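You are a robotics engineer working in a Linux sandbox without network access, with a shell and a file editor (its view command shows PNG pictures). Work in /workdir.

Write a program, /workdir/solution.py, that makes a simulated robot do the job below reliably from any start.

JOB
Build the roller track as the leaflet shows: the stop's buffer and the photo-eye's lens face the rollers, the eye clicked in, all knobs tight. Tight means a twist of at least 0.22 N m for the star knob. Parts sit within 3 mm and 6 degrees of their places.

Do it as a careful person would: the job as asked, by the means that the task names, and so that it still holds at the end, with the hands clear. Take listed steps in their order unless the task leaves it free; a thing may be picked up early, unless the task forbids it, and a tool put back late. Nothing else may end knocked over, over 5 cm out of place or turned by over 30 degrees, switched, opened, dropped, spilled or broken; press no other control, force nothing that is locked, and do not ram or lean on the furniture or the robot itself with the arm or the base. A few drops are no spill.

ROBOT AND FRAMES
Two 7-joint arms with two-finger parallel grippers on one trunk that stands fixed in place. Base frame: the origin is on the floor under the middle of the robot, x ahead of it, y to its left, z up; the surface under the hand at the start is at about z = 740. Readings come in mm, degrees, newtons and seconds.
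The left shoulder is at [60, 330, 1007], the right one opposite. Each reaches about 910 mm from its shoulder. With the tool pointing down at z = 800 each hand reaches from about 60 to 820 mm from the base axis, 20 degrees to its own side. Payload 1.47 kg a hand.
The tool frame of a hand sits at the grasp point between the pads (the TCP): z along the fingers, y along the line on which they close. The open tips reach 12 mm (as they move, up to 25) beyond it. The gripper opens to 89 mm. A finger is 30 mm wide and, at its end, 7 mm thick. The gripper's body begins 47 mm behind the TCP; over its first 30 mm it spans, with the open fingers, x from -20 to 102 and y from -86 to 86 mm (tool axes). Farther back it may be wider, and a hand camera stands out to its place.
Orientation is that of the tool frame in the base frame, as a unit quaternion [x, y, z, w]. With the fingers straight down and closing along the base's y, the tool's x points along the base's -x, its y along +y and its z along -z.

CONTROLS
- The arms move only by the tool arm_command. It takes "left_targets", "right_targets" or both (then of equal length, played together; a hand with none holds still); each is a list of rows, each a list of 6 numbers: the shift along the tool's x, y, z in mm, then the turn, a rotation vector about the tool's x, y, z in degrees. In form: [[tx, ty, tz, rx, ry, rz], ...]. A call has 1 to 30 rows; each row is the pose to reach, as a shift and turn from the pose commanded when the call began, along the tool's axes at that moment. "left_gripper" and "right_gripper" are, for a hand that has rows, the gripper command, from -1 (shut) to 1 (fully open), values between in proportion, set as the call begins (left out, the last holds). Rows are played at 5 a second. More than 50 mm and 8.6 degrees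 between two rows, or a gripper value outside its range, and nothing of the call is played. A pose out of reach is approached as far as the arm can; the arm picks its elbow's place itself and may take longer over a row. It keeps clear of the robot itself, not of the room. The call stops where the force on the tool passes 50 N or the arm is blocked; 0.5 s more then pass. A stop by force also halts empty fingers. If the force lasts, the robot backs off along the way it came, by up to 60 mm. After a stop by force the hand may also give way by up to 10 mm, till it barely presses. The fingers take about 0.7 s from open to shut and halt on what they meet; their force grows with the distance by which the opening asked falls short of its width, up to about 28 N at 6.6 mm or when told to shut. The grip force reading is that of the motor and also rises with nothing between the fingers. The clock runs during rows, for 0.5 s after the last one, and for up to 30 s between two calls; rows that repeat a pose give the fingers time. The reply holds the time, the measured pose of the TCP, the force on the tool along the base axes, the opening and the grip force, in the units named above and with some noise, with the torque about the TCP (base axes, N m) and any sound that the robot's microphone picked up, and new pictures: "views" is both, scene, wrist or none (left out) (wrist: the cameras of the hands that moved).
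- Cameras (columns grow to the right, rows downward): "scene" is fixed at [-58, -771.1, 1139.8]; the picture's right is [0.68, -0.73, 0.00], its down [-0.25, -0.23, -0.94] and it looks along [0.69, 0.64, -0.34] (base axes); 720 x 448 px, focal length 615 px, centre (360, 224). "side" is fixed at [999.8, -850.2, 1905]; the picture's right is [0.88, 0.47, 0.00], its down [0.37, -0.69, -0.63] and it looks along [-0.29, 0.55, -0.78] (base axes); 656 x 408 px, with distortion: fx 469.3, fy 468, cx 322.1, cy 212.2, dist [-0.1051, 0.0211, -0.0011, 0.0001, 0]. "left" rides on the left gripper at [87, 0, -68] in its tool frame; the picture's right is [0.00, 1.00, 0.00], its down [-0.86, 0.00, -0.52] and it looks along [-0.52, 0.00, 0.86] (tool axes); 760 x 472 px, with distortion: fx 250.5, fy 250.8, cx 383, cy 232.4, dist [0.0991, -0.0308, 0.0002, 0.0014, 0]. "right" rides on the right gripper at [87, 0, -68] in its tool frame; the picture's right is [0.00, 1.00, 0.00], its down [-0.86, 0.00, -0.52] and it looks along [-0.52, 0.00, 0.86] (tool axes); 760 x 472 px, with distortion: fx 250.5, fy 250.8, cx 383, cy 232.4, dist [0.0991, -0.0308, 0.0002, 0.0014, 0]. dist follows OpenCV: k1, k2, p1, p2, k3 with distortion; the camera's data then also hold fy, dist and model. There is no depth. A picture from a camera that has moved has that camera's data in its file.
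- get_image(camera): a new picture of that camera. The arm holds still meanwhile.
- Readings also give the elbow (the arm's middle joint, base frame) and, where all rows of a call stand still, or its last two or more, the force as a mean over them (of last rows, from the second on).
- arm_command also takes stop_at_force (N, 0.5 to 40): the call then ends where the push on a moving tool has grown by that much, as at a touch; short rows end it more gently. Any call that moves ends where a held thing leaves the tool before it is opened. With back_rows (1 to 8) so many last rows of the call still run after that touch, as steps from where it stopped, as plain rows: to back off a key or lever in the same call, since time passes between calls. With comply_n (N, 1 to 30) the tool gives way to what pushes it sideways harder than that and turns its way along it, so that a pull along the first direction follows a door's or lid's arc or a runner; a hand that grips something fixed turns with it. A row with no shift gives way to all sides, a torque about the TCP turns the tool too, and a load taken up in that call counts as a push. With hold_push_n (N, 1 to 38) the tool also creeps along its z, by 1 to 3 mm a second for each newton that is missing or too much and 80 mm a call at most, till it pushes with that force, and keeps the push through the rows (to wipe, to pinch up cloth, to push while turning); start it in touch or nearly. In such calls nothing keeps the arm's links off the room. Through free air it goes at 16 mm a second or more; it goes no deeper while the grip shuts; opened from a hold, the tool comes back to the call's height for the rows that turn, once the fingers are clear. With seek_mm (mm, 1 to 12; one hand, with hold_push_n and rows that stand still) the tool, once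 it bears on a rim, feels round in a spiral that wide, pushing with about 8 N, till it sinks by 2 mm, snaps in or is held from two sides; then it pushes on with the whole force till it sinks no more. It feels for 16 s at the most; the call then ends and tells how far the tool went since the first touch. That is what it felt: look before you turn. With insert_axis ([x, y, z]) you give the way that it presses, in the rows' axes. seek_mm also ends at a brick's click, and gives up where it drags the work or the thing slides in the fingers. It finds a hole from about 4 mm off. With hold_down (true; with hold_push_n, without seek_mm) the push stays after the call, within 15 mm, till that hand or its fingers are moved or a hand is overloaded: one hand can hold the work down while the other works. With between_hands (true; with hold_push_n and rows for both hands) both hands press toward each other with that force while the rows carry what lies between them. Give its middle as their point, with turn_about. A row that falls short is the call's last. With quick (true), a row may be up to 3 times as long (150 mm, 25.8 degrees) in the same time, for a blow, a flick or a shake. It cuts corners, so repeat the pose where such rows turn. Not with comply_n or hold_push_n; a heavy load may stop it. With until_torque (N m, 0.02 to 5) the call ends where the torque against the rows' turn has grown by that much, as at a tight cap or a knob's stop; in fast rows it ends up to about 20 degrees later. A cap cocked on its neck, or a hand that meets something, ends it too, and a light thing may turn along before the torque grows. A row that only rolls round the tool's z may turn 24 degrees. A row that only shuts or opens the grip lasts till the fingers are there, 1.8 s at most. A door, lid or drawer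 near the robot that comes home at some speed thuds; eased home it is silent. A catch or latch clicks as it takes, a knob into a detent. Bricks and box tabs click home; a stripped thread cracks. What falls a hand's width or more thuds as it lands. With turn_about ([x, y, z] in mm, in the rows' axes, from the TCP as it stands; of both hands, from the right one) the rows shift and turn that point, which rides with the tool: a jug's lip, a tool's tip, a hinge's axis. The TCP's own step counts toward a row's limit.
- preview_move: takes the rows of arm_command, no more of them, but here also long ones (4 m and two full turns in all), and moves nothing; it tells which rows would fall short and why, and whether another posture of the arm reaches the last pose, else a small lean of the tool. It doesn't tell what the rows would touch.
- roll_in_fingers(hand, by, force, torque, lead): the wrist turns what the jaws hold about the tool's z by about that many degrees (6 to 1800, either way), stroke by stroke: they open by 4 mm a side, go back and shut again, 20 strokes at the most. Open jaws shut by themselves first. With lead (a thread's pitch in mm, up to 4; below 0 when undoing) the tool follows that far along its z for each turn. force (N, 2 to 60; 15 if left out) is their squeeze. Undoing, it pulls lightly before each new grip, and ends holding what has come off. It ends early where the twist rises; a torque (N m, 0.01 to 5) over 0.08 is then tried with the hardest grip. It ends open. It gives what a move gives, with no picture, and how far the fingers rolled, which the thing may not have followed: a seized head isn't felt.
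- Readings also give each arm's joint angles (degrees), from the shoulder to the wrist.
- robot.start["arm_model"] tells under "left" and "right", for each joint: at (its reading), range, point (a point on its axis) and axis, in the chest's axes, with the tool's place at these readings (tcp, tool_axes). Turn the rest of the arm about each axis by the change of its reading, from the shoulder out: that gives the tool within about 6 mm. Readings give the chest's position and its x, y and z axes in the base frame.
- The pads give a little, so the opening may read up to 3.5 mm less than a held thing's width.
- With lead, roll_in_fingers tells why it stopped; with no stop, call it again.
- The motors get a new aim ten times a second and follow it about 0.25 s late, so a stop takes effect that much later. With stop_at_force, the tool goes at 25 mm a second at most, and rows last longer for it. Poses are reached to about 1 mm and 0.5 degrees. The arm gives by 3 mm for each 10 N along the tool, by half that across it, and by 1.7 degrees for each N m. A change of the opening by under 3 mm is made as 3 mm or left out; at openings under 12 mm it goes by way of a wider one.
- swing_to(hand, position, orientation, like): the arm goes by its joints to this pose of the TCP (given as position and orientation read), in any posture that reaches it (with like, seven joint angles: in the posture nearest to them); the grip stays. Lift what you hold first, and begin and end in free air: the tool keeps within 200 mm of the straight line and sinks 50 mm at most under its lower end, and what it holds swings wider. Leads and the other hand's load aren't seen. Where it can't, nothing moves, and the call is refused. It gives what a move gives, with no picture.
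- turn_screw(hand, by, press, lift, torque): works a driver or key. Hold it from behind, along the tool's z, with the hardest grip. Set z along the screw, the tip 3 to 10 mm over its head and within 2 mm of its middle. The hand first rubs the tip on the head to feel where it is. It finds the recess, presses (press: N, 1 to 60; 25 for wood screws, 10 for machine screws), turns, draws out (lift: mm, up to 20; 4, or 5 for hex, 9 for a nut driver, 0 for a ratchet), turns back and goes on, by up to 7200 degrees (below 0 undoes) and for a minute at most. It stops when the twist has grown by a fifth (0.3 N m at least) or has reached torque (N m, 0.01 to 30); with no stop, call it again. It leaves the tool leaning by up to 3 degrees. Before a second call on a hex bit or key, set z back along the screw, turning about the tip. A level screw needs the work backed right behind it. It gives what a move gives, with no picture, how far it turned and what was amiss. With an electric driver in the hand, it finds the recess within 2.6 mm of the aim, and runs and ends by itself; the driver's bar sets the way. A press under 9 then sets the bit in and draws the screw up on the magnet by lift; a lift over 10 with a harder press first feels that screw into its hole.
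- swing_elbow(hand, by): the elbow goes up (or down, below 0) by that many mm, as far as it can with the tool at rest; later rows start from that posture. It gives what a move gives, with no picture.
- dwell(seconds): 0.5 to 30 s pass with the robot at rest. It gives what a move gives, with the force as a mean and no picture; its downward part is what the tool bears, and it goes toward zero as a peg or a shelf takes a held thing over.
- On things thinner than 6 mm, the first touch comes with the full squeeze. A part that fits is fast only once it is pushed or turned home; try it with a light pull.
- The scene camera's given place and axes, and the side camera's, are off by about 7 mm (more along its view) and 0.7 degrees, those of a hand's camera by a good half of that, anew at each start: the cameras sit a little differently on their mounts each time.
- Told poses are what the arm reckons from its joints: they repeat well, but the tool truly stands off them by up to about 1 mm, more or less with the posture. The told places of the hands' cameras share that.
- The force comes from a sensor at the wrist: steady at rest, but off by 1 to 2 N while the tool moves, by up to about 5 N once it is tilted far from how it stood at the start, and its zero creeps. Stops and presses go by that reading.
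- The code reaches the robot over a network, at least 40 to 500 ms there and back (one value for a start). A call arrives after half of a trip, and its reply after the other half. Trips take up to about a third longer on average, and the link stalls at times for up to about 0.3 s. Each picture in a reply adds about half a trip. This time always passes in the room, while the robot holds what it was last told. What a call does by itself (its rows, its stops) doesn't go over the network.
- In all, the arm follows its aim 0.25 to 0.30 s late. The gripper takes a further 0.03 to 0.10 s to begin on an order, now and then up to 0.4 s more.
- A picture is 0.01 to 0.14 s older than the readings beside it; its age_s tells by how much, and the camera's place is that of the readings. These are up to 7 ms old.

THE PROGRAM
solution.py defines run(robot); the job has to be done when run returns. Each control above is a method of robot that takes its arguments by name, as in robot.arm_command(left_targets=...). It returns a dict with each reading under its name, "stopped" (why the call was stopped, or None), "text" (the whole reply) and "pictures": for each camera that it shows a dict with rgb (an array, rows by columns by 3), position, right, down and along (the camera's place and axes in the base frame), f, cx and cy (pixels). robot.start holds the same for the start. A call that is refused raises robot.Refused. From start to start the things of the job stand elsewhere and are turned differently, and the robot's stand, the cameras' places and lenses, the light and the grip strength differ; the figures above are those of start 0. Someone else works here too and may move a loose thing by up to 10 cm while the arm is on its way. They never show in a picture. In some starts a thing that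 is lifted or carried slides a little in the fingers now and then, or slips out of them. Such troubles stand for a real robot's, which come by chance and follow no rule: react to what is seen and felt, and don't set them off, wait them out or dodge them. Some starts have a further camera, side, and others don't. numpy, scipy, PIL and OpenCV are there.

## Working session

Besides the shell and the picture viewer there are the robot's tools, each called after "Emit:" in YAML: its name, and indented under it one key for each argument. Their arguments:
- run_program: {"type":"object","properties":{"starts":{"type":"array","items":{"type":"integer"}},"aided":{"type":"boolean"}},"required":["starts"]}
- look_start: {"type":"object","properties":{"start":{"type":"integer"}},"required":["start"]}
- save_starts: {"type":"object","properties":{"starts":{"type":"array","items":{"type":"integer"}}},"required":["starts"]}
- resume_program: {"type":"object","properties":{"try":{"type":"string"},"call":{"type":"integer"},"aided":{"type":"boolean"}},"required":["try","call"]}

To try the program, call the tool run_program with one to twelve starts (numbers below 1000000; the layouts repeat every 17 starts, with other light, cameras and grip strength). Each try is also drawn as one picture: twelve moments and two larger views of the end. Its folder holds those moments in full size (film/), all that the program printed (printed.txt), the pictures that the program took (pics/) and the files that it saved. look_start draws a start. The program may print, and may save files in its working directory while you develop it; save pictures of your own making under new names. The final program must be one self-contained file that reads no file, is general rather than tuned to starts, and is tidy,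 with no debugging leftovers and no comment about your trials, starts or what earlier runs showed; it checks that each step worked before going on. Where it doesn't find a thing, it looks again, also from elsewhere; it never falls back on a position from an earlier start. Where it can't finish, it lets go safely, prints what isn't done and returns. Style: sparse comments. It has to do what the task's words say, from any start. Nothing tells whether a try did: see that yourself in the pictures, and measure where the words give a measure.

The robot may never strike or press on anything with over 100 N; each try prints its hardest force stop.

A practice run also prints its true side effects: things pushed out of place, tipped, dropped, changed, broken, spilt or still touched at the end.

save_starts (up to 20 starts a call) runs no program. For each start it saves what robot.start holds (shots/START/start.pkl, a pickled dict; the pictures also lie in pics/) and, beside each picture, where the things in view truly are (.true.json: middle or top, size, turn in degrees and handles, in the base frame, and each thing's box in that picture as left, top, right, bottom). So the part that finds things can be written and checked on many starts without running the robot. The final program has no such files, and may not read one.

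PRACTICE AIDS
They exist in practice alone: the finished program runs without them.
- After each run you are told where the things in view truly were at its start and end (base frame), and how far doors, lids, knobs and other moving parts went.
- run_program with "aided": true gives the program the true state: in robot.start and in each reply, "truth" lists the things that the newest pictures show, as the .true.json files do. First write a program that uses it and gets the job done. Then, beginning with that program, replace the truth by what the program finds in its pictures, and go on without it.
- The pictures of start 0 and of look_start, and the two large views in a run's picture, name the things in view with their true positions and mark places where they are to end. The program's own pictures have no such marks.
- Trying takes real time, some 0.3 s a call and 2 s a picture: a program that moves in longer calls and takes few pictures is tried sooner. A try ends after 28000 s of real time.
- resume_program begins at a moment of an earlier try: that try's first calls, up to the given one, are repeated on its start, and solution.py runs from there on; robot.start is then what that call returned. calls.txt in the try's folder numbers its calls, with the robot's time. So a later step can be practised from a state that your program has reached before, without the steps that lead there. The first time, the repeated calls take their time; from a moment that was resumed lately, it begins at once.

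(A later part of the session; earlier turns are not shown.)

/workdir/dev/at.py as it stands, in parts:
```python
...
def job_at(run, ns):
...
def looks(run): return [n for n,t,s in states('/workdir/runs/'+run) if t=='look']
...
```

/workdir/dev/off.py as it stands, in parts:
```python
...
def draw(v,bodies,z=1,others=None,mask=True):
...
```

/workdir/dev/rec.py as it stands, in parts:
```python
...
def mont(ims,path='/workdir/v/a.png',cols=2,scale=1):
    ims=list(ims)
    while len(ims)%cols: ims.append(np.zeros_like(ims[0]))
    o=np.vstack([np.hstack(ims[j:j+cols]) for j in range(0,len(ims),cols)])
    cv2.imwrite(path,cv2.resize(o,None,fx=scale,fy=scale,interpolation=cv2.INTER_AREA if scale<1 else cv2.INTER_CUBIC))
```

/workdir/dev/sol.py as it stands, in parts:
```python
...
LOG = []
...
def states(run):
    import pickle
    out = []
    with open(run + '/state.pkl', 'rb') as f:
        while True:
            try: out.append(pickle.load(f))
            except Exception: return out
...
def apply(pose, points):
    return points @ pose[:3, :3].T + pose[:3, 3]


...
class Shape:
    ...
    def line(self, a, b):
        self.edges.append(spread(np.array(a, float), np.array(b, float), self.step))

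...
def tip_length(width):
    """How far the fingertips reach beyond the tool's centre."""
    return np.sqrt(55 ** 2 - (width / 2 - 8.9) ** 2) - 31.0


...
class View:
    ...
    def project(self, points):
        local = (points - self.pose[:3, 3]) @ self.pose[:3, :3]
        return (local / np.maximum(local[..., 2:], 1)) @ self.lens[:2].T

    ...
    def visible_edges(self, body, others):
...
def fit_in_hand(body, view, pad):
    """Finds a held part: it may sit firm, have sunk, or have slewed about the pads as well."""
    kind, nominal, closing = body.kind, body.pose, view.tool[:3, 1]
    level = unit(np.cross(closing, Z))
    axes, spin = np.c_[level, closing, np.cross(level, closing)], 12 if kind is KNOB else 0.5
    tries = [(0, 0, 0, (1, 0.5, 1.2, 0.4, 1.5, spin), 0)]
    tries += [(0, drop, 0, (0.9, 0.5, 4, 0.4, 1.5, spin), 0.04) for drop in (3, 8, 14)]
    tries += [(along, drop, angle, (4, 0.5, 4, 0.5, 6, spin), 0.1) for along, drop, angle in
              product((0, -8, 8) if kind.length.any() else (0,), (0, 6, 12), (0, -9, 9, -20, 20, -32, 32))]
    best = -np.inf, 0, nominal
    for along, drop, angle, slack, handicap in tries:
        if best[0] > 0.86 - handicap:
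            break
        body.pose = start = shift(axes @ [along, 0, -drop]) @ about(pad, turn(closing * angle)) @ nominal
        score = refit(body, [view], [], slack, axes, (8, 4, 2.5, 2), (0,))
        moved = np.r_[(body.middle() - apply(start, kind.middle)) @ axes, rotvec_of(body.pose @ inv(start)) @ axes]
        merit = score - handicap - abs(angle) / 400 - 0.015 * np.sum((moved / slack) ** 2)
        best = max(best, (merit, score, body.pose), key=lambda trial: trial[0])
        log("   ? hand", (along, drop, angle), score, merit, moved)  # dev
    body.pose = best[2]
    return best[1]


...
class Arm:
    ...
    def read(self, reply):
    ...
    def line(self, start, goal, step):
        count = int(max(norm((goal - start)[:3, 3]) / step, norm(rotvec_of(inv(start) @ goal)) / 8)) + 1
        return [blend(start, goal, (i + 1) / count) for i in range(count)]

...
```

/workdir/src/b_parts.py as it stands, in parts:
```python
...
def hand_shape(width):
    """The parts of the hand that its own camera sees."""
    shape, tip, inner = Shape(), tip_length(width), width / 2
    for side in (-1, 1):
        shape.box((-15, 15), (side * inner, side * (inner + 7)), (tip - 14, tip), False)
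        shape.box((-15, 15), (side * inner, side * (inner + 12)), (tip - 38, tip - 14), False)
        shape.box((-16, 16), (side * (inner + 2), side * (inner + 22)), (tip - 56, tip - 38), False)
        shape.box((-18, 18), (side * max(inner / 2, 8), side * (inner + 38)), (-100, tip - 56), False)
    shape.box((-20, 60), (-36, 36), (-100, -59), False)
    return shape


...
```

```bash
cd /workdir && cat -n src/f*.py | sed -n 320,610p; cat dev/build.py dev/head.py dev/tail.py dev/at.py dev/inh2.py dev/simplan.py dev/off.py dev/rec.py
```

```text
   320	        """Brings the load over its seat; gives the tool's pose for seating it."""
   321	        entry = arm.load.kind.entry
   322	        for _ in range(3):
   323	            planned = self.frame.pose @ seat @ inv(arm.held)
   324	            if norm((planned - arm.aim)[:2, 3]) > 25:
   325	                self.travel(arm, raised(planned, entry + 12))
   326	            else:
   327	                arm.move(raised(planned, entry + 12), 15)
   328	            view = arm.look()
   329	            self.check_load(arm)
   330	            self.measure_load(arm, view)
   331	            tool = self.track_frame(view) @ seat @ inv(arm.held)
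   332	            if norm((tool - planned)[:3, 3]) < 4 and norm(rotvec_of(inv(tool) @ planned)) < 4:
   333	                break
   334	            if not np.isfinite(self.relief(arm.load).crowding(raised(tool, 2)[None], arm.load_width, 1)[0]):
   335	                raise Setback(f"the {arm.load.kind.name} has slid too far in the fingers")
   336	        arm.move(raised(tool, entry + 6), 15)
   337	        self.check_load(arm)
   338	        arm.confirm(raised(tool, entry + 6), 3.5)
   339	        log("  above", inv(self.frame.pose)[:3, :3] @ (arm.pose - tool)[:3, 3], rotvec_of(arm.pose @ inv(tool)))  # dev
   340	        return tool
   341	
   342	    def click_in(self, arm):
   343	        """Pushes down ever harder until the load is heard to snap in."""
   344	        touch = arm.aim
   345	        for depth in range(10, 42, 4):
   346	            if arm.clicked or (arm.force - arm.idle_force)[2] > 36:
   347	                break
   348	            arm.move(raised(touch, -depth), 4, 3)
   349	            log("  pushed", depth, arm.pose[2, 3] - touch[2, 3], arm.force, arm.clicked)  # dev
   350	        arm.ease()
   351	        return arm.clicked
   352	
   353	    def insert(self, arm, seat):
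   354	        kind = arm.load.kind
   355	        for offset in SEARCH_OFFSETS:
   356	            tool, arm.clicked = self.line_up(arm, shift(offset, 0) @ seat), False
   357	            arm.lower(raised(tool, -4), 6, (kind.entry + 4, 4))
   358	            left = arm.pose[2, 3] - tool[2, 3]
   359	            log("  lowered", offset, "left", left, "of", kind.entry, inv(self.frame.pose)[:3, :3] @ (arm.pose - tool)[:3, 3], arm.force, arm.torque)  # dev
   360	            if kind is EYE:
   361	                seated = left < kind.entry - 3 and self.click_in(arm)
   362	            else:
   363	                if 2.5 < left < kind.entry - 3:
   364	                    arm.lower(raised(tool, -12), 14, (12,))
   365	                    log("  pressed", "left", arm.pose[2, 3] - tool[2, 3], arm.force)  # dev
   366	                seated = arm.pose[2, 3] - tool[2, 3] < 3
   367	            self.check_load(arm)
   368	            if seated:
   369	                return
   370	            arm.lower(raised(arm.aim, kind.entry + 6 - left), 25)
   371	        raise Setback(f"the {kind.name} does not go in")
   372	
   373	    def verify(self, arm, body, seat):
   374	        """Checks by sight that the part is in its seat; if not, it counts as loose again."""
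   375	        body.step = body.seat = None
   376	        for rise in (0, 40):
   377	            if rise:
   378	                arm.move(arm.in_reach(raised(arm.aim, rise)))
   379	            view = arm.look()
   380	            body.pose = goal = self.track_frame(view) @ seat
   381	            score = refit(body, [view], self.bodies, [3, 3, 3, 2, 2, 12 if body.kind is KNOB else 2])
   382	            off, askew = norm(body.middle() - apply(goal, body.kind.middle)), norm(rotvec_of(inv(goal) @ body.pose))
   383	            log("  verify", body.kind.name, score, body.middle() - apply(goal, body.kind.middle), rotvec_of(inv(goal) @ body.pose))  # dev
   384	            if score > 0.45 and off < 3 and askew < 5:
   385	                body.step, body.seat, body.pose = self.step, seat, self.frame.pose @ seat
   386	                return
   387	        if score < 0.45:
   388	            self.lose(body)
   389	        raise Setback(f"the {body.kind.name} sits askew")
   390	
   391	    # ------------------------------------------------------------ knobs
   392	
   393	    def best_stroke(self, knob):
   394	        """The arm, grasp, first yaw and angle with which the knob is turned quickest."""
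   395	        relief, yaws, strokes = self.relief(knob), np.arange(0, -360, -4), []
   396	        for arm, lean in product(self.arms, (0, 8, 15, 22, 30)):
   397	            grasp = tool_pose((0, 0, 22), 0, lean) @ shift(0, 0, 8 - tip_length(KNOB_WIDTH))
   398	            tools = np.array([shift(knob.pose[:3, 3]) @ turn(Z * yaw) @ grasp for yaw in yaws])
   399	            fine = np.isfinite(arm.strain(raised(tools, 25)) + relief.crowding(raised(tools, -7), KNOB_WIDTH, 5))
   400	            for first in np.nonzero(fine & ~np.roll(fine, 1))[0]:
   401	                angle = 4 * np.roll(fine, -first).argmin() - 8
   402	                pace = angle / (5 + angle / (20 if lean else 60)) * (1 + 0.1 * (arm is self.working))
   403	                strokes.append((pace, arm, grasp, yaws[first] - 2, angle))
   404	        if not strokes:
   405	            raise Setback("the star knob is out of reach")
   406	        return max(strokes, key=lambda stroke: stroke[0])[1:]
   407	
   408	    def holds_twist(self, arm, grasp):
   409	        """Grips the knob anew and twists it slowly; tells whether it bears the proof torque."""
   410	        def twist():
   411	            return (np.cross((arm.pose @ inv(grasp) - arm.pose)[:3, 3], arm.force) / 1000 - arm.torque)[2]
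   412	
   413	        arm.grip(KNOB_WIDTH + 10, 3)
   414	        idle = twist()
   415	        arm.grip(0, 3)
   416	        for _ in range(16):
   417	            arm.move(arm.aim @ inv(grasp) @ turn(-2 * Z) @ grasp, rest=2)
   418	            log("  twist", twist() - idle, arm.force, arm.torque)  # dev
   419	            if twist() - idle > PROOF_TORQUE:
   420	                return True
   421	        return False
   422	
   423	    def tighten(self, knob):
   424	        arm, grasp, yaw, angle = self.best_stroke(knob)
   425	        log("  strokes", arm.name, lean_and_yaw(grasp)[0], yaw, angle)  # dev
   426	        quick = 23.5 if grasp[2, 2] < -0.999 else 8
   427	
   428	        def start():
   429	            return shift(knob.pose[:3, 3]) @ turn(Z * yaw) @ grasp
   430	
   431	        def turned(pose, a, b, step):
   432	            count = int(np.ceil(abs(b - a) / step))
   433	            return [pose @ inv(grasp) @ turn(-Z * t) @ grasp for t in np.linspace(a, b, count + 1)[1:]]
   434	
   435	        def turned_since(pose):
   436	            return (20 - bearing((grasp @ inv(pose) @ arm.pose @ inv(grasp))[:, 0])) % 360 - 20
   437	
   438	        self.travel(arm, raised(start(), 35), KNOB_WIDTH + 14)
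   439	        self.verify(arm, knob, knob.seat)
   440	        if not arm.lower(start(), 7):
   441	            raise Setback("the fingers met something")
   442	        for _ in range(int(3600 / angle) + 2):
   443	            arm.confirm(start(), 4)
   444	            arm.grip(0)
   445	            if abs(arm.width - KNOB_WIDTH) > 3.5:
   446	                raise Setback("the fingers missed the star knob")
   447	            arm.move(raised(arm.aim, -1.2), rest=0)
   448	            first = arm.aim
   449	            fast = np.clip((knob.seat[2, 3] - KNOB_TIGHT - 1) / PITCH * 360, 0, angle)
   450	            stopped = not arm.follow(turned(first, 0, fast, quick) + turned(first, fast, angle, 8), until_torque=STOP_TORQUE)
   451	            tight = stopped and self.holds_twist(arm, grasp)
   452	            reached = turned_since(first)
   453	            log("  turned", reached, knob.seat[2, 3] - reached / 360 * PITCH, arm.width, arm.force, arm.torque, tight)  # dev
   454	            arm.grip(KNOB_WIDTH + 10, 1)
   455	            knob.seat = shift(knob.seat[:2, 3], max(KNOB_TIGHT, knob.seat[2, 3] - reached / 360 * PITCH))
   456	            knob.pose = self.frame.pose @ knob.seat
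   457	            if tight:
   458	                arm.move(arm.in_reach(raised(arm.aim, 40)), 15, 0)
   459	                return self.verify(arm, knob, shift(knob.seat[:2, 3], KNOB_TIGHT))
   460	            arm.follow(turned(arm.aim, 0, -reached, quick) + [start()])
   461	        knob.step = knob.seat = None
   462	        raise Setback("the star knob does not get tight")
   463	
   464	    # ------------------------------------------------------------ steps
   465	
   466	    def staging_places(self, body, relief, every_rest=False):
   467	        kind = body.kind
   468	        rests = [kind.resting(np.eye(4))] + ([kind.resting(body.pose)] if body.pose[2, 2] < 0.9 else [])
   469	        return free_places(self.arms, kind, rests + kind.rests * every_rest, relief, self.outline)
   470	
   471	    def choose_move(self, kind, goal):
   472	        reliefs = {body: self.relief(body) for body in self.loose(kind)}
   473	        best = min((plan_move(self.arms, body, goal, relief) for body, relief in reliefs.items()), key=lambda m: m.cost)
   474	        for every_rest, skews in ((False, [0]), (True, [0, 15, -15, 28, -28] if kind is EYE else [0])):
   475	            for (body, relief), skew in product(reliefs.items(), skews):
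   476	                if best.cost > (1000 if every_rest else 2 * REGRASP_COST + 4):
   477	                    places = self.staging_places(body, relief, every_rest)
   478	                    best = min(best, plan_move(self.arms, body, goal, relief, places, skew=skew), key=lambda m: m.cost)
   479	        return best
   480	
   481	    def make_room(self):
   482	        """Puts aside the parts that could no longer be gripped once this step is done."""
   483	        kind, seat = STEPS[self.step]
   484	        coming = Body(kind, self.frame.pose @ seat)
   485	        for later_kind, later_seat in dict(STEPS[self.step + 1:]).items():
   486	            for body in self.loose(later_kind):
   487	                later = Relief([b for b in self.bodies if b is not body] + [coming])
   488	                now = self.relief(body)
   489	                costs = [(grasp_options(self.arms, later_kind, body.pose, relief, HOVER)[0]
   490	                          + np.tile(later_kind.costs, 2)).min() for relief in (now, later)]
   491	                if costs[1] > costs[0] + REGRASP_COST:
   492	                    move = plan_move(self.arms, body, self.frame.pose @ later_seat, now,
   493	                                     self.staging_places(body, later), later)
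   494	                    log("aside", later_kind.name, costs, move.cost, move.target[:3, 3])  # dev
   495	                    if np.isfinite(move.cost):
   496	                        self.pick(move)
   497	                        self.put_down(move.arm, move.target)
   498	
   499	    def advance(self, kind, seat):
   500	        """Makes one move toward mounting a part."""
   501	        if not self.loose(kind):
   502	            self.search(kind)
   503	        if not self.loose(kind):
   504	            raise Setback(f"no {kind.name} was found")
   505	        for body in self.loose(kind):
   506	            if not body.oriented:
   507	                self.identify_eye(body)
   508	        move = self.choose_move(kind, self.frame.pose @ seat)
   509	        log("move", kind.name, seat[:3, 3], move.arm.name, "cost", move.cost, "from", move.body.middle(), "to", move.target[:3, 3], "lean", norm(lean_and_yaw(move.target @ kind.grasps[move.grasp])[0]))  # dev
   510	        if not np.isfinite(move.cost):
   511	            raise Setback(f"the {kind.name} cannot be gripped")
   512	        twin_seat = inv(self.frame.pose) @ move.target
   513	        self.pick(move)
   514	        if move.final:
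   515	            self.insert(move.arm, twin_seat)
   516	            self.let_go(move.arm)
   517	            self.verify(move.arm, move.body, seat)
   518	        else:
   519	            self.put_down(move.arm, move.target)
   520	        self.move = None
   521	
   522	    def do_step(self):
   523	        kind, seat = STEPS[self.step]
   524	        if kind is STOP:
   525	            self.make_room()
   526	        for _ in range(6):
   527	            mounted = [body for body in self.bodies if body.step == self.step]
   528	            if mounted:
   529	                return self.tighten(mounted[0]) if kind is KNOB else None
   530	            self.advance(kind, seat)
   531	        raise Setback(f"the {kind.name} cannot be brought to its seat")
   532	
   533	    def empty_hand(self):
   534	        """Puts down what the working hand holds and lifts it clear; gives a part that it has lost."""
   535	        arm = self.working
   536	        body = arm.load
   537	        if body:
   538	            arm.grip(0, 3)
   539	            body.pose = arm.pose @ arm.held
   540	            if abs(arm.width - arm.load_width) < 4:
   541	                arm.lower(arm.in_reach(raised(arm.aim, body.kind.entry + 10)), 25)
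   542	                return self.set_aside(arm)
   543	            arm.load = None
   544	            self.bodies.remove(body)
   545	        arm.grip(min(arm.width + 8 * (arm.opening == 0), FULL_OPEN))
   546	        arm.move(arm.in_reach(raised(arm.aim, 50)), 15, 0)
   547	        return body
   548	
   549	    def recover(self):
   550	        move, self.move = self.move, None
   551	        if move:
   552	            grasps = move.body.kind.grasps
   553	            alike = np.einsum("gij,ij->g", grasps[:, :3, :3], grasps[move.grasp, :3, :3]) > 2.99
   554	            move.body.wariness[self.arms.index(move.arm)] += 1 + 2 * alike
   555	        lost = self.empty_hand()
   556	        if lost:
   557	            self.search(lost.kind, lost.middle())
   558	
   559	    def build(self):
   560	        first = resume(self)  # dev
   561	        if first is None:  # dev
   562	          self.survey()
   563	        while self.step < len(STEPS):
   564	            snapshot("step")  # dev
   565	            for attempt in range(TRIES):
   566	                try:
   567	                    if attempt:
   568	                        self.recover()
   569	                    self.do_step()
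   570	                    break
   571	                except Setback as setback:
   572	                    trouble = setback
   573	                    log("SETBACK", setback); print(self.step, setback)  # dev
   574	            else:
   575	                raise Unfinished(trouble)
   576	            self.step += 1
   577	
   578	    def retire(self):
   579	        """Leaves the hands empty and clear of the work."""
   580	        arm = self.working
   581	        for _ in range(3):
   582	            try:
   583	                if self.step < len(STEPS):
   584	                    self.empty_hand()
   585	                return self.park(arm)
   586	            except Setback:
   587	                continue
   588	        if arm.load:
   589	            arm.lower(raised(arm.aim, BENCH - arm.aim[2, 3]), 4)
   590	            self.let_go(arm)
   591	        arm.move(arm.in_reach(raised(arm.aim, max(1000 - arm.aim[2, 3], 0))))
   592	
   593	
   594	def run(robot):
   595	    job = Job(robot)
   596	    JOB[:] = [job]  # dev
   597	    try:
   598	        job.build()
   599	    except Unfinished as trouble:
   600	        print(f"Stopped, as {trouble}. Not done:", ", ".join(kind.name for kind, _ in STEPS[job.step:]))
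   601	    job.retire()
import sys,glob,re
mode=sys.argv[1]; extra=sys.argv[2:]
src=''.join(open(f).read() for f in sorted(glob.glob('/workdir/src/*.py')))
if mode=='final':
    src='\n'.join(l for l in src.split('\n') if not l.endswith('# dev'))
    src=src.replace(' as refusal:',':').replace('          self.survey()','        self.survey()')
    open('/workdir/solution.py','w').write(src.rstrip()+'\n')
else:
    src=open('/workdir/dev/head.py').read()+src+''.join(open(f).read() for f in extra)
    open('/workdir/dev/sol.py','w').write(src)
    if mode=='dev': open('/workdir/solution.py','w').write(src+open('/workdir/dev/tail.py').read())
import numpy as np
np.set_printoptions(precision=2, suppress=True, linewidth=220)
LOG = []
def log(*a):
    s = ' '.join(f'{x:.2f}' if isinstance(x, (float, np.floating)) else str(x) for x in a)
    for f in LOG: f(s)
JOB = []
def state_of(j):
    return dict(bodies=[(b.kind.name, b.pose, b.seat, b.oriented, b.step) for b in j.bodies], outline=j.outline, step=getattr(j, 'step', None), working=j.working and j.working.name,
                arms=[{k: (j.bodies.index(v) if k == 'load' and v in j.bodies else None if k == 'load' else v) for k, v in vars(a).items() if k not in ('robot', 'reply')} for a in j.arms])
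def restore(j, st):
    KN = {k.name: k for k in (FRAME, RACK, LEAFLET) + PARTS}
    j.bodies = []
    for n, P, seat, o, *k in st['bodies']:
        b = Body(KN[n], P); b.seat, b.oriented, b.step = seat, o, (k or [None])[0]; j.bodies.append(b)
    j.step = st['step'] or 0
    j.frame = j.bodies[0] if j.bodies else None; j.outline = st['outline']
    for a, d in zip(j.arms, st['arms']):
        vars(a).update(d); a.load = None if d['load'] is None else j.bodies[d['load']]
    j.working = {a.name: a for a in j.arms}.get(st['working'])
def snapshot(tag):
    import pickle
    if JOB and hasattr(JOB[0].arms[0].robot, 'n'):
        with open('state.pkl', 'ab') as f: pickle.dump((JOB[0].arms[0].robot.n, tag, state_of(JOB[0])), f)
def states(run):
    import pickle
    out = []
    with open(run + '/state.pkl', 'rb') as f:
        while True:
            try: out.append(pickle.load(f))
            except Exception: return out
def resume(j):
    import os
    if j.arms[0].robot.start.get('time', 0) < 1: return None
    here = np.array(j.arms[0].robot.start['left_position'] + j.arms[0].robot.start['right_position'])
    for line in open('/workdir/dev/resume.txt'):
        run, n = line.split()
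        st = [s for k, t, s in states('/workdir/runs/' + run) if k == int(n) and t == 'step'][0]
        if np.abs(np.r_[st['arms'][0]['pose'][:3, 3], st['arms'][1]['pose'][:3, 3]] - here).max() < 3:
            restore(j, st); return st['step']




import pickle as _pk, time as _tm, traceback as _tb
class _Rec:
    def __init__(s, robot):
        s.r = robot; s.Refused = robot.Refused; s.start = dict(_pk.load(open('/workdir/shots/0/start.pkl', 'rb')), **robot.start); s.n = 0; s.t = robot.start.get('time', 0)
        s.f = open('rec.pkl', 'wb'); s.dump('start', {}, robot.start)
    def dump(s, name, kw, r):
        if isinstance(r, dict):
            r = dict(r); r['pictures'] = {k: dict(v, rgb=cv2.imencode('.png', v['rgb'])[1] if name == 'start' and 0 else None) for k, v in (r.get('pictures') or {}).items()}
        _pk.dump((s.n, name, kw, r), s.f); s.f.flush()
    def __getattr__(s, name):
        def call(**kw):
            s.n += 1
            try: r = getattr(s.r, name)(**kw)
            except s.Refused as e:
                s.dump(name, kw, str(e)); raise
            s.t = r.get('time', s.t); s.dump(name, kw, r); return r
        return call
_run = run
def run(robot):
    cv2.setNumThreads(1)
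    rec = _Rec(robot); f = open('log.txt', 'w')
    LOG[:] = [lambda s: (f.write(f'[{rec.n} {rec.t:.0f}] {s}\n'), f.flush())]
    try: _run(rec)
    except Exception:
        log(_tb.format_exc()); print(_tb.format_exc()[-700:])
    log('end cpu', _tm.process_time(), 'rss', __import__('resource').getrusage(0).ru_maxrss // 1000)
"""views with the program's state at given look calls"""
from off import *
def job_at(run, ns):
    run='/workdir/runs/'+run
    R=load(run,rgb=False); S={n:s for n,t,s in states(run) if t=='look'}; out=[]
    class Rb: start=R[0][3]
    for n in ns:
        j=Job(Rb); restore(j,S[n]); r=R[n][3]; cam=list(r['pictures'])[0]; p=r['pictures'][cam]
        p['rgb']=np.ascontiguousarray(cv2.imread(p['file'])[...,::-1])
        a=[a for a in j.arms if a.name==cam][0]; a.read(r); v=View(a,p); v.place()
        if a.load: a.load.pose=a.pose@a.held
        out.append((j,a,v))
    return out
def looks(run): return [n for n,t,s in states('/workdir/runs/'+run) if t=='look']
if __name__=='__main__':
    import sys
    L=looks(sys.argv[1]); ns=[min(L,key=lambda k:abs(k-int(n))) for n in sys.argv[2:]]; print(ns)
    mont([draw(v,[b for b in j.bodies if b.kind not in (LEAFLET,RACK)],1,j.bodies) for j,a,v in job_at(sys.argv[1],ns)])
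from at import *
import sys,time,re
tot={}
for run in sys.argv[1:]:
    S=[(n,s) for n,t,s in states('/workdir/runs/'+run) if t=='look' and any(a['load'] is not None for a in s['arms'])]
    txt=open('/workdir/runs/'+run+'/log.txt').read()
    end=int((re.findall(r'\[(\d+) \d+\] SETBACK the star knob does',txt)+[9999])[0])
    print(run)
    for n,s in S:
        if n>end: break
        (j,a,v),=job_at(run,[n]); b=a.load; nom=b.pose; t=time.time()
        sc=fit_in_hand(b,v,apply(a.pose,Z*(tip_length(a.load_width)-6)))
        cl=a.pose[:3,1]; lv=unit(np.cross(cl,Z)); ax=np.c_[lv,cl,np.cross(lv,cl)]
        d=(b.middle()-apply(nom,b.kind.middle))@ax; r=rotvec_of(b.pose@inv(nom))@ax
        old=re.findall(r'\[%d \d+\]   load ([01].*)'%n,txt); left=re.findall(r'\[%d \d+\]   lowered .* left (\S+)'%(n+2),txt)
        tot.setdefault(b.kind.name,[]).append(np.r_[sc,d,r[1],time.time()-t])
        if norm(d)>2 or abs(r[1])>2.5 or sc<.55: print('  ',n,b.kind.name,'%.2f'%sc,d,'%.1f'%r[1],'| old',old,left)
for k,v in tot.items(): v=np.array(v); print(k,len(v),'median',np.median(v,0),'spread',np.percentile(v,84,0)/2-np.percentile(v,16,0)/2,'min',v[:,0].min().round(2))
from off import *
import time,sys
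KN={k.name:k for k in (FRAME,RACK,LEAFLET)+PARTS}
D=pickle.load(open('det2.pkl','rb'))
for run,(bs,o) in D.items():
    if len(sys.argv)>1 and run[-2:] not in sys.argv[1:]: continue
    R=load(run,False)
    class Rb: start=R[0][3]
    arms=[Arm(Rb,n) for n in('left','right')]
    B=[Body(KN[n],P) for n,P in bs]; f=B[0]; t0=time.time(); txt=''
    for kind,seat in STEPS:
        goal=f.pose@seat; txt+=f' | {kind.name[:4]}'
        for it in range(5):
            loose=[b for b in B if b.kind is kind and b.seat is None]
            if not loose: txt+=' none'; break
            rel={b:Relief([x for x in B if x is not b]) for b in loose}
            m=min((plan_move(arms,b,goal,rel[b]) for b in loose),key=lambda m:m.cost)
            if m.cost>2*REGRASP_COST+2:
                b=min(loose,key=lambda b:(grasp_options(arms,kind,b.pose,rel[b],HOVER)[0]+np.tile(kind.costs,2)).min())
                rests=[kind.resting(np.eye(4))]+([kind.resting(b.pose)] if b.pose[2,2]<.9 else [])
                m=min(m,plan_move(arms,b,goal,rel[b],free_places(arms,kind,rests,rel[b],o)),key=lambda m:m.cost)
            if not np.isfinite(m.cost): txt+=' NOPLAN'; break
            G=kind.grasps[m.grasp]
            l0=norm(lean_and_yaw(m.body.pose@m.source@G)[0]); l1=norm(lean_and_yaw(m.target@G)[0])
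            txt+=f' {m.arm.name[0]}{m.cost-7:.0f}/{l0:.0f}>{l1:.0f}'+('' if m.final else f'@{m.target[0,3]:.0f},{m.target[1,3]:.0f}')
            m.body.pose=m.target
            if m.final: m.body.seat=seat; break
    print(run[-2:],int(run[-2:])%17,round(time.time()-t0),txt)
from rec import *
import sol
from sol import *
cv2.setNumThreads(1)
def views_of(run,toldcam=False):
    R=load(run)
    class Rb: start=R[0][3]
    arms={n:Arm(Rb,n) for n in('left','right')}; V=[]
    for n,name,kw,r in R[1:]:
        if not isinstance(r,dict): continue
        if 'left_position' in r:
            for a in arms.values(): a.read(r)
        for cam,p in r['pictures'].items():
            if cam in arms:
                v=View(arms[cam],p); v.n=n; V.append(v)
                if toldcam: v.told[:3,3]=p['position']; v.place()
    return arms,V,R[0][3].get('truth')
def draw(v,bodies,z=1,others=None,mask=True):
    im=cv2.resize(v.rgb[...,::-1],None,fx=z,fy=z,interpolation=cv2.INTER_CUBIC)
    if mask:
        c,_=cv2.findContours(cv2.resize(v.open,None,fx=z,fy=z,interpolation=0),cv2.RETR_LIST,cv2.CHAIN_APPROX_NONE); cv2.drawContours(im,c,-1,(0,255,255),1)
    for b in bodies:
        P=v.visible_edges(b,bodies if others is None else others)[0]
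        for x,y in (v.project(P)+.5)*z-.5: im[int(round(y)):int(round(y))+1+(z>1),int(round(x)):int(round(x))+1+(z>1)]=(255,0,255) if 'rubber' in getattr(b.kind,'name','') or 'eye' in getattr(b.kind,'name','') else (0,0,255)
    return im
import pickle,cv2,glob,os,numpy as np
def load(run,rgb=True):
    out=[]; f=open(f'{run}/rec.pkl','rb'); files={}
    for p in sorted(glob.glob(f'{run}/pics/*.png'),key=lambda p:int(os.path.basename(p).split('_')[0])): files.setdefault(p.split('_')[-1][:-4],[]).append(p)
    while True:
        try: n,name,kw,r=pickle.load(f)
        except Exception: break
        if isinstance(r,dict):
            for k,v in r['pictures'].items():
                v['file']=files[k].pop(0) if files.get(k) else None
                if rgb and v['file']: v['rgb']=np.ascontiguousarray(cv2.imread(v['file'])[...,::-1])
        out.append((n,name,kw,r))
    return out
def mont(ims,path='/workdir/v/a.png',cols=2,scale=1):
    ims=list(ims)
    while len(ims)%cols: ims.append(np.zeros_like(ims[0]))
    o=np.vstack([np.hstack(ims[j:j+cols]) for j in range(0,len(ims),cols)])
    cv2.imwrite(path,cv2.resize(o,None,fx=scale,fy=scale,interpolation=cv2.INTER_AREA if scale<1 else cv2.INTER_CUBIC))
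```

```bash
cd /workdir/dev && python3 build.py lib && ls ../runs && nproc && free -g && cat > t.py <<'EOF'
from at import *
import sys
LOG.append(print)
(j,a,v),=job_at('012_start81',[274]); b=a.load; nom=b.pose
im0=draw(v,[b],1,[])
sc=fit_in_hand(b,v,apply(a.pose,Z*(tip_length(a.load_width)-6)))
mont([im0,draw(v,[b],1,[])])
EOF
python3 t.py | head -40
```

```text
002_start0
003_start0
004_start0
005_start18
005_start19
005_start20
005_start21
005_start24
005_start30
006_start34
006_start36
006_start37
006_start44
006_start47
006_start48
006_start49
006_start50
007_start0
008_start51
008_start53
009_start0
010_start68
010_start70
010_start71
011_start0
012_start73
012_start75
012_start78
012_start81
012_start82
012_start83
012_start84
012_start88
2
               total        used        free      shared  buff/cache   available
Mem:               3           0           3           0           0           3
Swap:              0           0           0
   ? hand (0, 0, 0) 0.69 0.69 [-0.15 -0.07  0.82  0.    0.23 -0.07]
   ? hand (0, 3, 0) 0.71 0.65 [-0.13 -0.07  4.15  0.    0.14 -0.07]
   ? hand (0, 8, 0) 0.70 0.58 [-0.14 -0.08  8.86  0.01  0.22 -0.07]
   ? hand (0, 14, 0) 0.67 0.44 [-0.21 -0.07 14.1   0.    0.55 -0.05]
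   ? hand (0, 0, 0) 0.70 0.60 [-0.12 -0.07  1.32  0.01  0.11 -0.07]
   ? hand (0, 0, -9) 0.72 0.56 [ 1.05 -0.06  1.44 -0.01  8.74 -0.06]
   ? hand (0, 0, 9) 0.66 0.50 [ 1.97 -0.08  1.    0.01 -8.94 -0.05]
   ? hand (0, 0, -20) 0.16 -0.02 [-0.36 -0.41  0.38 -0.09  0.26  0.59]
   ? hand (0, 0, 20) 0.06 -0.10 [-0.39  0.04 -0.56 -0.04  0.74 -0.07]
   ? hand (0, 0, -32) 0.06 -0.13 [-1.19  0.    0.11  0.    2.01  0.  ]
   ? hand (0, 0, 32) 0.06 -0.12 [ 0.64  0.02  1.2   0.   -0.38 -0.  ]
   ? hand (0, 6, 0) 0.70 0.56 [-0.16 -0.08  6.88  0.01  0.29 -0.08]
   ? hand (0, 6, -9) 0.57 0.43 [ 0.01 -0.08  2.78  0.01  4.56 -0.04]
   ? hand (0, 6, 9) 0.63 0.43 [ 1.9  -0.06  6.44  0.02 -8.6  -0.03]
   ? hand (0, 6, -20) 0.16 -0.00 [ 0.   -0.2  -1.07 -0.06  1.72  0.33]
   ? hand (0, 6, 20) 0.05 -0.10 [ 0.91  0.05 -1.46 -0.02 -1.4  -0.05]
   ? hand (0, 6, -32) 0.06 -0.13 [-1.31 -0.02  0.06 -0.02  2.14  0.03]
   ? hand (0, 6, 32) 0.06 -0.12 [-0.89 -0.02 -1.14  0.01  1.1   0.02]
   ? hand (0, 12, 0) 0.64 0.41 [-0.32 -0.09 11.62  0.01  1.16 -0.08]
   ? hand (0, 12, -9) 0.34 0.21 [-0.33  0.03  3.13  0.02  0.57 -0.15]
   ? hand (0, 12, 9) 0.25 0.11 [ 1.94  0.1   3.69 -0.01 -2.37 -0.02]
   ? hand (0, 12, -20) 0.18 0.03 [ 0.26 -0.01 -0.59 -0.03  1.51  0.1 ]
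   ? hand (0, 12, 20) 0.09 -0.06 [-0.22 -0.03 -0.62  0.03  0.05  0.06]
   ? hand (0, 12, -32) 0.06 -0.12 [-1.17 -0.   -0.04 -0.03  2.53  0.05]
   ? hand (0, 12, 32) 0.07 -0.11 [-0.06 -0.03 -0.43  0.01 -0.5   0.01]
   ? hand (-8, 0, 0) 0.79 0.69 [ 0.81 -0.05  1.3   0.   -0.03 -0.06]
   ? hand (-8, 0, -9) 0.66 0.49 [ 3.48 -0.08  1.29  0.02  8.75 -0.06]
   ? hand (-8, 0, 9) 0.73 0.57 [ 1.49 -0.08  1.09  0.01 -9.01 -0.05]
   ? hand (-8, 0, -20) 0.22 0.07 [ 1.07  0.18  1.18  0.02  2.31 -0.19]
   ? hand (-8, 0, 20) 0.08 -0.07 [ 0.78  0.02 -1.04 -0.01 -0.8  -0.02]
   ? hand (-8, 0, -32) 0.25 0.06 [-1.86 -0.2  -0.67 -0.14 -0.89  0.29]
   ? hand (-8, 0, 32) 0.08 -0.10 [-1.27 -0.02 -1.54  0.01  0.74  0.02]
   ? hand (-8, 6, 0) 0.80 0.65 [ 0.75 -0.06  7.   -0.    0.12 -0.07]
   ? hand (-8, 6, -9) 0.66 0.45 [ 3.43 -0.09  7.03  0.02  8.91 -0.06]
   ? hand (-8, 6, 9) 0.65 0.45 [ 2.51 -0.07  6.78  0.01 -8.73 -0.04]
   ? hand (-8, 6, -20) 0.23 0.08 [ 0.22 -0.05  0.11 -0.04  2.8   0.08]
   ? hand (-8, 6, 20) 0.15 -0.00 [ 1.13 -0.01 -1.73 -0.02 -1.65 -0.07]
   ? hand (-8, 6, -32) 0.26 0.07 [-1.76 -0.17 -0.53 -0.12 -0.37  0.25]
   ? hand (-8, 6, 32) 0.07 -0.11 [ 0.06  0.05  0.65 -0.03 -0.31 -0.05]
   ? hand (-8, 12, 0) 0.69 0.44 [ 1.31 -0.07 12.47  0.01  0.33 -0.05]
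```

View /workdir/start0/pics/000_side.png

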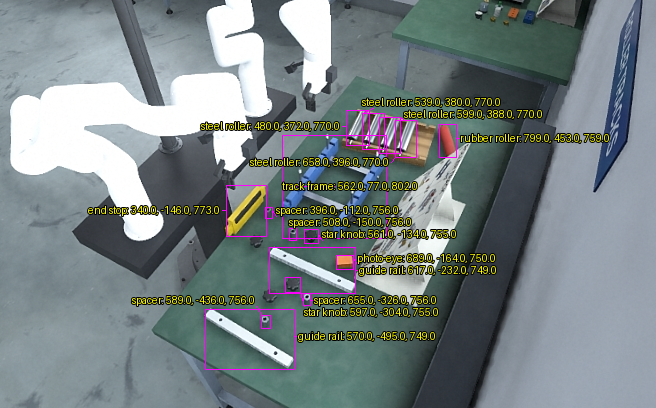

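View /workdir/v/a.png

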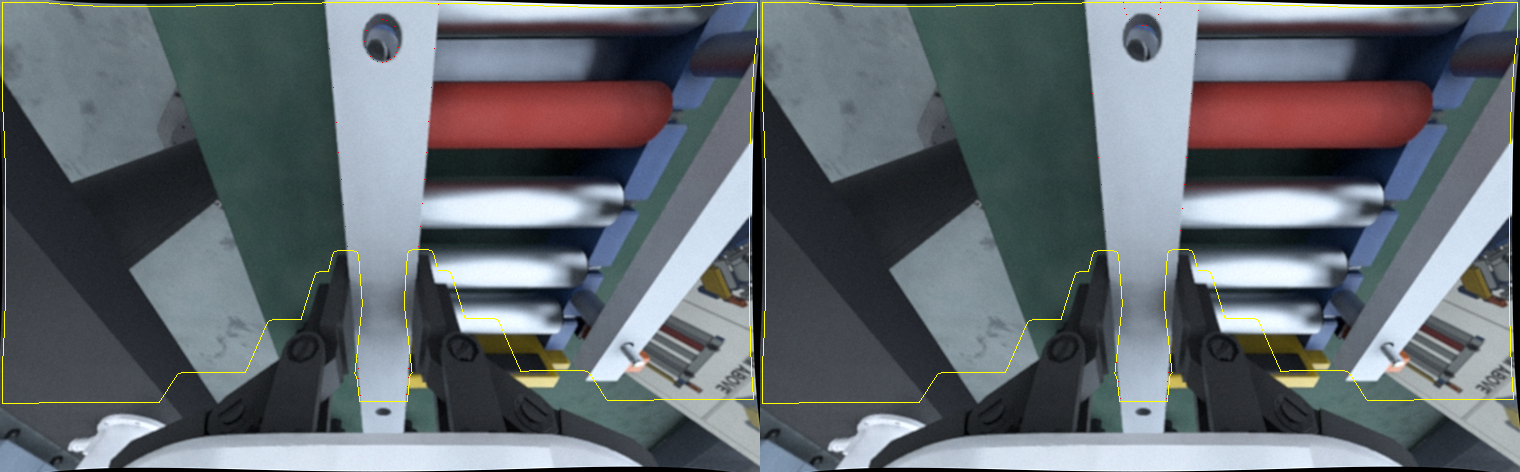

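```bash
cd /workdir && grep -n '^\[27[0-9] \|^\[26[89] ' runs/012_start81/log.txt | cut -c1-200
```

```text
336:[268 664]   seen guide rail 0.87 [-0.7  -0.26  0.03] [0.   0.   0.12]
337:[271 671]   gripped 25.90 [-0.35 -0.06 -0.38] [ 0.72 -0.6   0.23]
338:[272 672]   route right [527.62 154.31 904.35] inward 0 height 925 gap 20.60 23
339:[274 680]   load scores 0.75 0.81 [-0.8  -0.06  1.15] [ 0.01 -0.86 -0.05]
340:[274 680]   load 0.81 [ 0.21 -0.01 -0.39] [-0.    0.54  0.  ]
341:[274 680]   frame 0.74 [0.71 0.54 0.02] [ 0.    0.   -0.12]
342:[275 681]   above [-0.27  0.6  37.32] [ 0.06 -0.   -0.08]
343:[276 683]   stop right stopped in row 5 (right hand): the force on the tool changed by as much as was asked; the commanded pose now l [528.2 154.5 891.9] [-0.2 -1.2  0.5]
344:[276 683]   lowered (0, 0) left 30.92 of 31 [-0.76 -0.01 30.92] [-0.2 -1.2  0.5] [0.18 0.16 0.06]
345:[279 687]   load scores 0.78 0.79 [ 0.09 -0.06  0.78] [ 0.01 -0.6  -0.04]
346:[279 687]   load 0.79 [-0.1  -0.02 -0.19] [-0.   -0.05 -0.01]
347:[279 687]   frame 0.75 [ 0.08 -0.29  0.03] [0. 0. 0.]
```

```bash
cd /workdir/dev && python3 - <<'EOF'
p='/workdir/src/c_vision.py'; s=open(p).read()
s=s.replace("""    best = -np.inf, 0, nominal
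    for along""","""    best, expected = (-np.inf, 0, nominal), len(view.visible_edges(body, [])[0])
    for along""")
s=s.replace("""        merit = score - handicap - abs(angle) / 400 - 0.015 * np.sum((moved / slack) ** 2)
""","""        shown = min(len(view.visible_edges(body, [])[0]) / max(expected, 1), 1)
        merit = score - 0.4 * (1 - shown) - handicap - abs(angle) / 400 - 0.015 * np.sum((moved / slack) ** 2)
""")
open(p,'w').write(s)
EOF
python3 build.py lib && cat > t.py <<'EOF'
from at import *
import sol
ims=[]
for run,n in (('012_start81',274),('012_start82',274),('012_start83',300),('010_start68',274),('012_start84',60),('012_start88',60)):
    L=looks(run); S={n:s for n,t,s in states('/workdir/runs/'+run) if t=='look'}
    L=[k for k in L if any(a['load'] is not None for a in S[k]['arms'])]
    n=min(L,key=lambda k:abs(k-n))
    (j,a,v),=job_at(run,[n]); im=draw(v,[a.load],1,[])
    for x,z,c in ((60,-59,(0,0,255)),(55,-59,(0,255,0)),(60,-62,(255,0,0))):
        p=v.project(apply(v.tool,np.array([[x,-10,z],[x,10,z]],float))); cv2.line(im,tuple(p[0].astype(int)),tuple(p[1].astype(int)),c,1)
    print(a.mount[:3,3]); ims.append(im[330:])
mont(ims)
EOF
python3 t.py
```

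```text
[ 0.06  3.77 -0.53]
[-1.15 -0.61  2.25]
[-1.48 -2.68 -9.98]
[-1.03  0.47  4.06]
[1.26 2.98 0.66]
[-1.76  2.11 -3.41]
```

View /workdir/v/a.png

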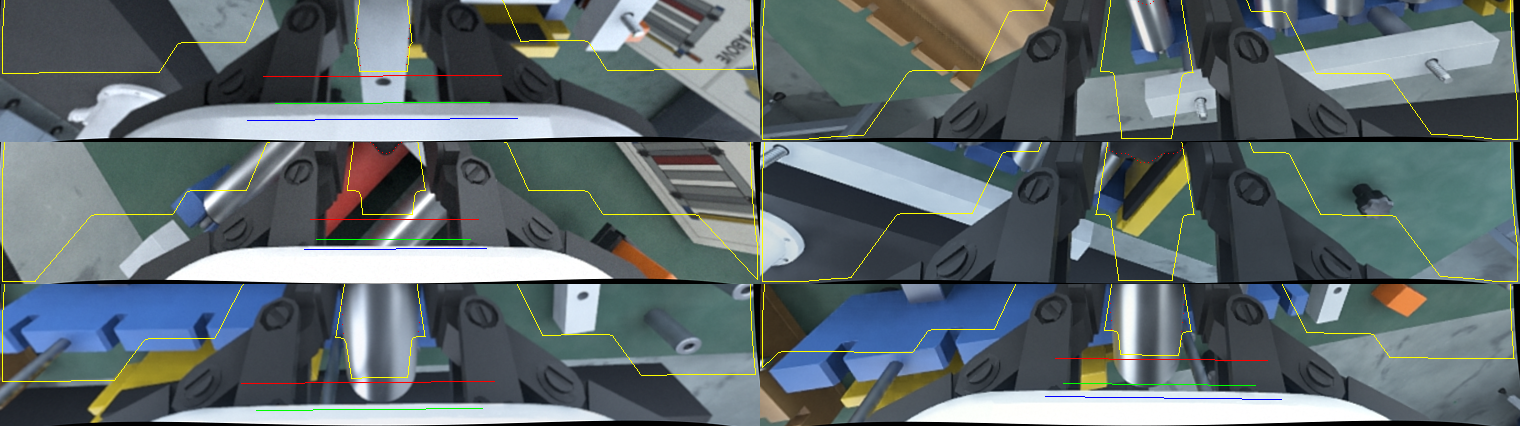

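```bash
cd /workdir/dev && sed -i 's/shape.box((-20, 60), (-36, 36), (-100, -59), False)/shape.box((-20, 56), (-36, 36), (-100, -59), False)/' ../src/b_parts.py && python3 build.py lib && (time python3 inh2.py 012_start81 012_start82 012_start83 012_start78 > /tmp/i1.txt) 2>&1 | grep real & (cd /workdir/dev; sleep 2; python3 inh2.py 012_start84 012_start73 012_start75 010_start68 > /tmp/i2.txt); wait; cut -c1-190 /tmp/i1.txt /tmp/i2.txt
```

```text
real	0m13.961s
012_start81
   203 spacer 0.70 [-0.08  0.01 -3.67] -0.0 | old ['0.68 [ 0.11 -0.   -0.17] [-0.   -0.02 -0.  ]'] []
012_start82
   180 spacer 0.78 [ 0.58  0.01 -2.49] -0.0 | old ['0.79 [-0.38  0.   -0.24] [ 0.  -0.3  0. ]'] ['0.07']
012_start83
   69 steel roller 0.76 [-0.03  0.38 -2.71] 0.5 | old ['0.69 [-0.87  0.25  0.8 ] [-0.04  0.21  0.09]'] ['0.28']
   259 guide rail 0.90 [-0.03 -0.13 -3.08] 0.2 | old ['0.88 [-0.2  -0.    0.54] [-0.   -1.41  0.01]'] ['4.33']
   265 guide rail 0.89 [-0.29 -0.03 -2.53] 0.5 | old ['0.87 [ 0.11 -0.01  0.37] [-0.   -0.8  -0.02]'] ['31.17']
012_start78
   88 steel roller 0.74 [ 0.09  0.42 -4.36] 0.3 | old ['0.64 [ 0.07 -0.01  0.59] [-0.   -0.39  0.01]'] ['4.69']
   94 steel roller 0.77 [ 0.21  0.36 -3.53] 0.3 | old ['0.66 [-0.11  0.    0.42] [-0.   -0.26  0.02]'] ['4.15']
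   100 steel roller 0.76 [ 0.1   0.38 -3.29] 0.4 | old ['0.65 [0.02 0.   0.3 ] [-0.   -0.04  0.01]'] ['3.84']
   106 steel roller 0.73 [ 0.07  0.39 -2.9 ] 0.3 | old ['0.65 [0.05 0.   0.18] [-0.   -0.11  0.01]'] ['3.61']
   112 steel roller 0.75 [ 0.14  0.35 -2.7 ] 0.4 | old ['0.66 [-0.03  0.02  0.1 ] [-0.    0.05  0.02]'] ['3.30']
   199 end stop 0.89 [  7.22   0.08 -14.96] -1.8 | old ['0.58 [2.15 0.44 3.28] [ 0.31 -3.98 -0.05]'] []
   201 end stop 0.90 [ 10.78  -0.38 -13.17] -0.5 | old ['0.58 [-0.03  0.02  0.08] [ 0.02  0.22 -0.02]'] ['18.91']
   207 end stop 0.88 [23.91 -0.24 -9.58] -29.5 | old ['0.32 [-0.49 -0.   -0.05] [-0.    0.16  0.01]'] ['17.62']
   213 end stop 0.85 [23.31 -0.27 -9.07] -29.8 | old ['0.32 [ 0.1  -0.01 -0.02] [-0.01 -0.16  0.01]'] ['18.12']
   219 end stop 0.40 [12.52  0.14 -7.3 ] -10.1 | old [] []
steel roller 21 median [ 0.79  0.09  0.36 -0.45  0.27  0.04] spread [0.04 0.19 0.27 1.86 0.19 0.21] min 0.73
rubber roller 4 median [ 0.78 -0.11  0.32 -0.55 -0.07  0.03] spread [0.08 0.21 0.31 0.33 0.43 0.11] min 0.6
guide rail 11 median [ 0.84 -0.09 -0.08  0.02  0.08  0.02] spread [0.05 0.23 0.16 1.27 0.24 0.01] min 0.77
end stop 8 median [ 0.84  9.   -0.06 -8.19 -1.16  0.29] spread [ 0.04 10.78  0.2   6.22 13.39  0.15] min 0.4
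photo-eye 7 median [ 0.94  0.13  0.04 -0.74 -0.25  0.01] spread [0.01 0.2  0.09 0.19 0.29 0.  ] min 0.91
spacer 14 median [ 0.76  0.28 -0.01  0.08 -0.55  0.09] spread [0.05 0.53 0.11 0.54 0.41 0.04] min 0.68
star knob 3 median [ 0.77  0.18 -0.06  0.04 -0.37  0.07] spread [0.03 0.31 0.11 0.4  0.35 0.13] min 0.72
012_start84
   96 steel roller 0.77 [ 0.63  0.07 -0.02] -3.4 | old ['0.65 [-0.58  0.07  0.08] [ 0.01 -2.75 -0.05]'] ['-0.15']
   221 spacer 0.84 [ 0.84  0.04 -0.12] -3.6 | old ['0.73 [ 2.63 -0.   -2.27] [-0.01 -1.6  -0.  ]'] ['2.04']
012_start73
   130 photo-eye 0.94 [ 2.93 -0.01 -2.15] -2.5 | old ['0.99 [-3.02  0.    2.2 ] [-0.01 -2.42  0.  ]'] []
012_start75
010_start68
steel roller 16 median [ 0.81  0.29  0.06  0.06 -0.03  0.03] spread [0.04 0.38 0.16 0.27 0.28 0.22] min 0.7
rubber roller 4 median [ 0.74 -0.25  0.02 -0.53 -0.12  0.45] spread [0.04 0.06 0.16 0.24 0.17 0.12] min 0.7
end stop 4 median [ 0.86  0.29 -0.12  0.08 -0.16  0.01] spread [0.01 0.12 0.12 0.18 0.18 0.  ] min 0.85
photo-eye 9 median [ 0.9   0.4  -0.16 -0.51 -0.45  0.01] spread [0.06 0.25 0.13 0.35 0.56 0.01] min 0.77
spacer 18 median [ 0.78  0.2  -0.12  0.08 -0.52  0.02] spread [0.05 0.41 0.11 0.41 0.26 0.05] min 0.72
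guide rail 5 median [ 0.87  0.07 -0.23  0.23  0.03  0.01] spread [0.04 0.28 0.18 0.26 0.14 0.  ] min 0.79
star knob 7 median [ 0.75  0.07  0.07  0.21 -0.52  0.43] spread [0.03 0.27 0.17 0.22 0.31 0.18] min 0.67
```

```bash
cd /workdir/dev && ls ../runs/012_start88 ../shots ../shots/0 && cat x2.py x3.py && sed -n 1,25p ../runs/012_start88/printed.txt | cut -c1-200; grep -n 'have\|frame 0' ../runs/012_start88/log.txt | head -24 | cut -c1-140
```

```text
../runs/012_start88:
calls.txt
film
film.png
log.txt
pics
printed.txt
rec.pkl
solution.py
state.pkl

../shots:
0
1
10
11
12
13
14
15
16
2
3
4
5
6
7
8
9

../shots/0:
pics
start.pkl
def run(robot):
    a=Arm(robot,'right'); a.swing(a.home())
    cam=np.array(robot.start['pictures']['scene']['position']); al=np.array(robot.start['pictures']['scene']['along'])
    p=cam+al*400; p[2]=1010
    yaw=bearing(al)
    for y,ws in ((yaw,(88.7,60,46,33,20,0)),(yaw+90,(33,)),(yaw+180,(33,))):
        g=tool_pose(p,y,0) @ turn(Y*0)
        a.swing(g)
        for w in ws:
            a.grip(w,5); a.follow([a.aim],views='scene'); log(y,w,a.width,a.pose[:3,3])
def run(robot):
    for name,p,yaw,lean in (('left',[560,120,930],200,13),('right',[640,-60,930],100,0)):
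        a=Arm(robot,name); a.swing(a.home())
        g=tool_pose(p,yaw,lean); a.follow(a.sweep(a.aim,g)+[g])
        def rep(t): log(t,(a.pose-a.aim)[:3,3],rotvec_of(a.pose@inv(a.aim)),(a.aim-g)[:3,3])
        rep('arrive')
        for i in range(4): a.follow([g]); rep('still')
        for i in range(8): g=raised(g,-3); a.move(g); rep('down3')
        for i in range(3): a.follow([g]*5); rep('still5')
        for i in range(6): g=raised(g,-4.5); a.lower(g,6,(0,)); rep('lower')
        for d in (.3,.3,.3,.3,-.3,-.3,-.3,-.3): g=shift(d,0,0)@g; a.move(g); rep(f'x{d}')
        for d in (.3,.3,.3,.3,-.3,-.3,-.3,-.3): g=shift(0,d,0)@g; a.move(g); rep(f'y{d}')
        g=raised(g,60); a.move(g); g=a.home(); a.follow(a.sweep(a.aim,g))
5 the fingers met something
5 the fingers met something
5 the fingers met something
5 the fingers met something
5 the fingers met something
5 the end stop cannot be gripped
5 the end stop cannot be gripped
Stopped, as the end stop cannot be gripped. Not done: end stop, photo-eye, spacer, spacer, spacer, spacer, guide rail, guide rail, star knob, star knob, star knob, star knob
17:[33 77] frame 0.84 [670.69  10.49 740.  ] -91.08
83:[33 77] have track frame [693.48  10.06 805.9 ] -91.08
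84:[33 77] have leaflet [ 960.06 -120.96  873.02] -0.24
85:[33 77] have roller rack [624.83 325.22 758.1 ] 0.02
86:[33 77] have rubber roller [813.74 358.05 758.94] 172.11
87:[33 77] have steel roller [684.84 325.33 769.84] 0.02
88:[33 77] have steel roller [565.02 325.33 770.2 ] -179.97
89:[33 77] have steel roller [504.72 325.45 769.76] 0.04
90:[33 77] have steel roller [624.65 325.37 769.63] 0.06
91:[33 77] have end stop [541.36  76.5  773.  ] -179.88
92:[33 77] have guide rail [ 623.85 -238.96  749.12] 0.93
93:[33 77] have guide rail [ 695.66 -316.17  749.47] 2.27
95:[33 77] have photo-eye [ 500.7  -339.28  750.11] -9.33
96:[33 77] have star knob [ 621.72 -394.27  753.72] -1.71
97:[33 77] have star knob [ 714.47 -439.41  753.72] 21.14
98:[33 77] have star knob [ 811.24 -424.16  753.72] 29.69
99:[33 77] have star knob [ 441.23 -118.12  753.69] -8.25
100:[33 77] have spacer [ 634.35 -477.18  756.17] -0.00
101:[33 77] have spacer [ 518.96 -460.78  756.13] 0.00
102:[33 77] have spacer [ 816.71 -229.08  756.11] 0.00
103:[33 77] have spacer [518.32 -73.38 756.03] 0.00
112:[42 129]   frame 0.79 [ 0.39 -0.64 -0.04] [-0.    0.    0.01]
115:[48 139]   frame 0.83 [-0.25  0.15  0.01] [-0.  0.  0.]
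124:[56 158]   frame 0.79 [ 0.02 -0.05 -0.07] [-0.   -0.    0.02]
```

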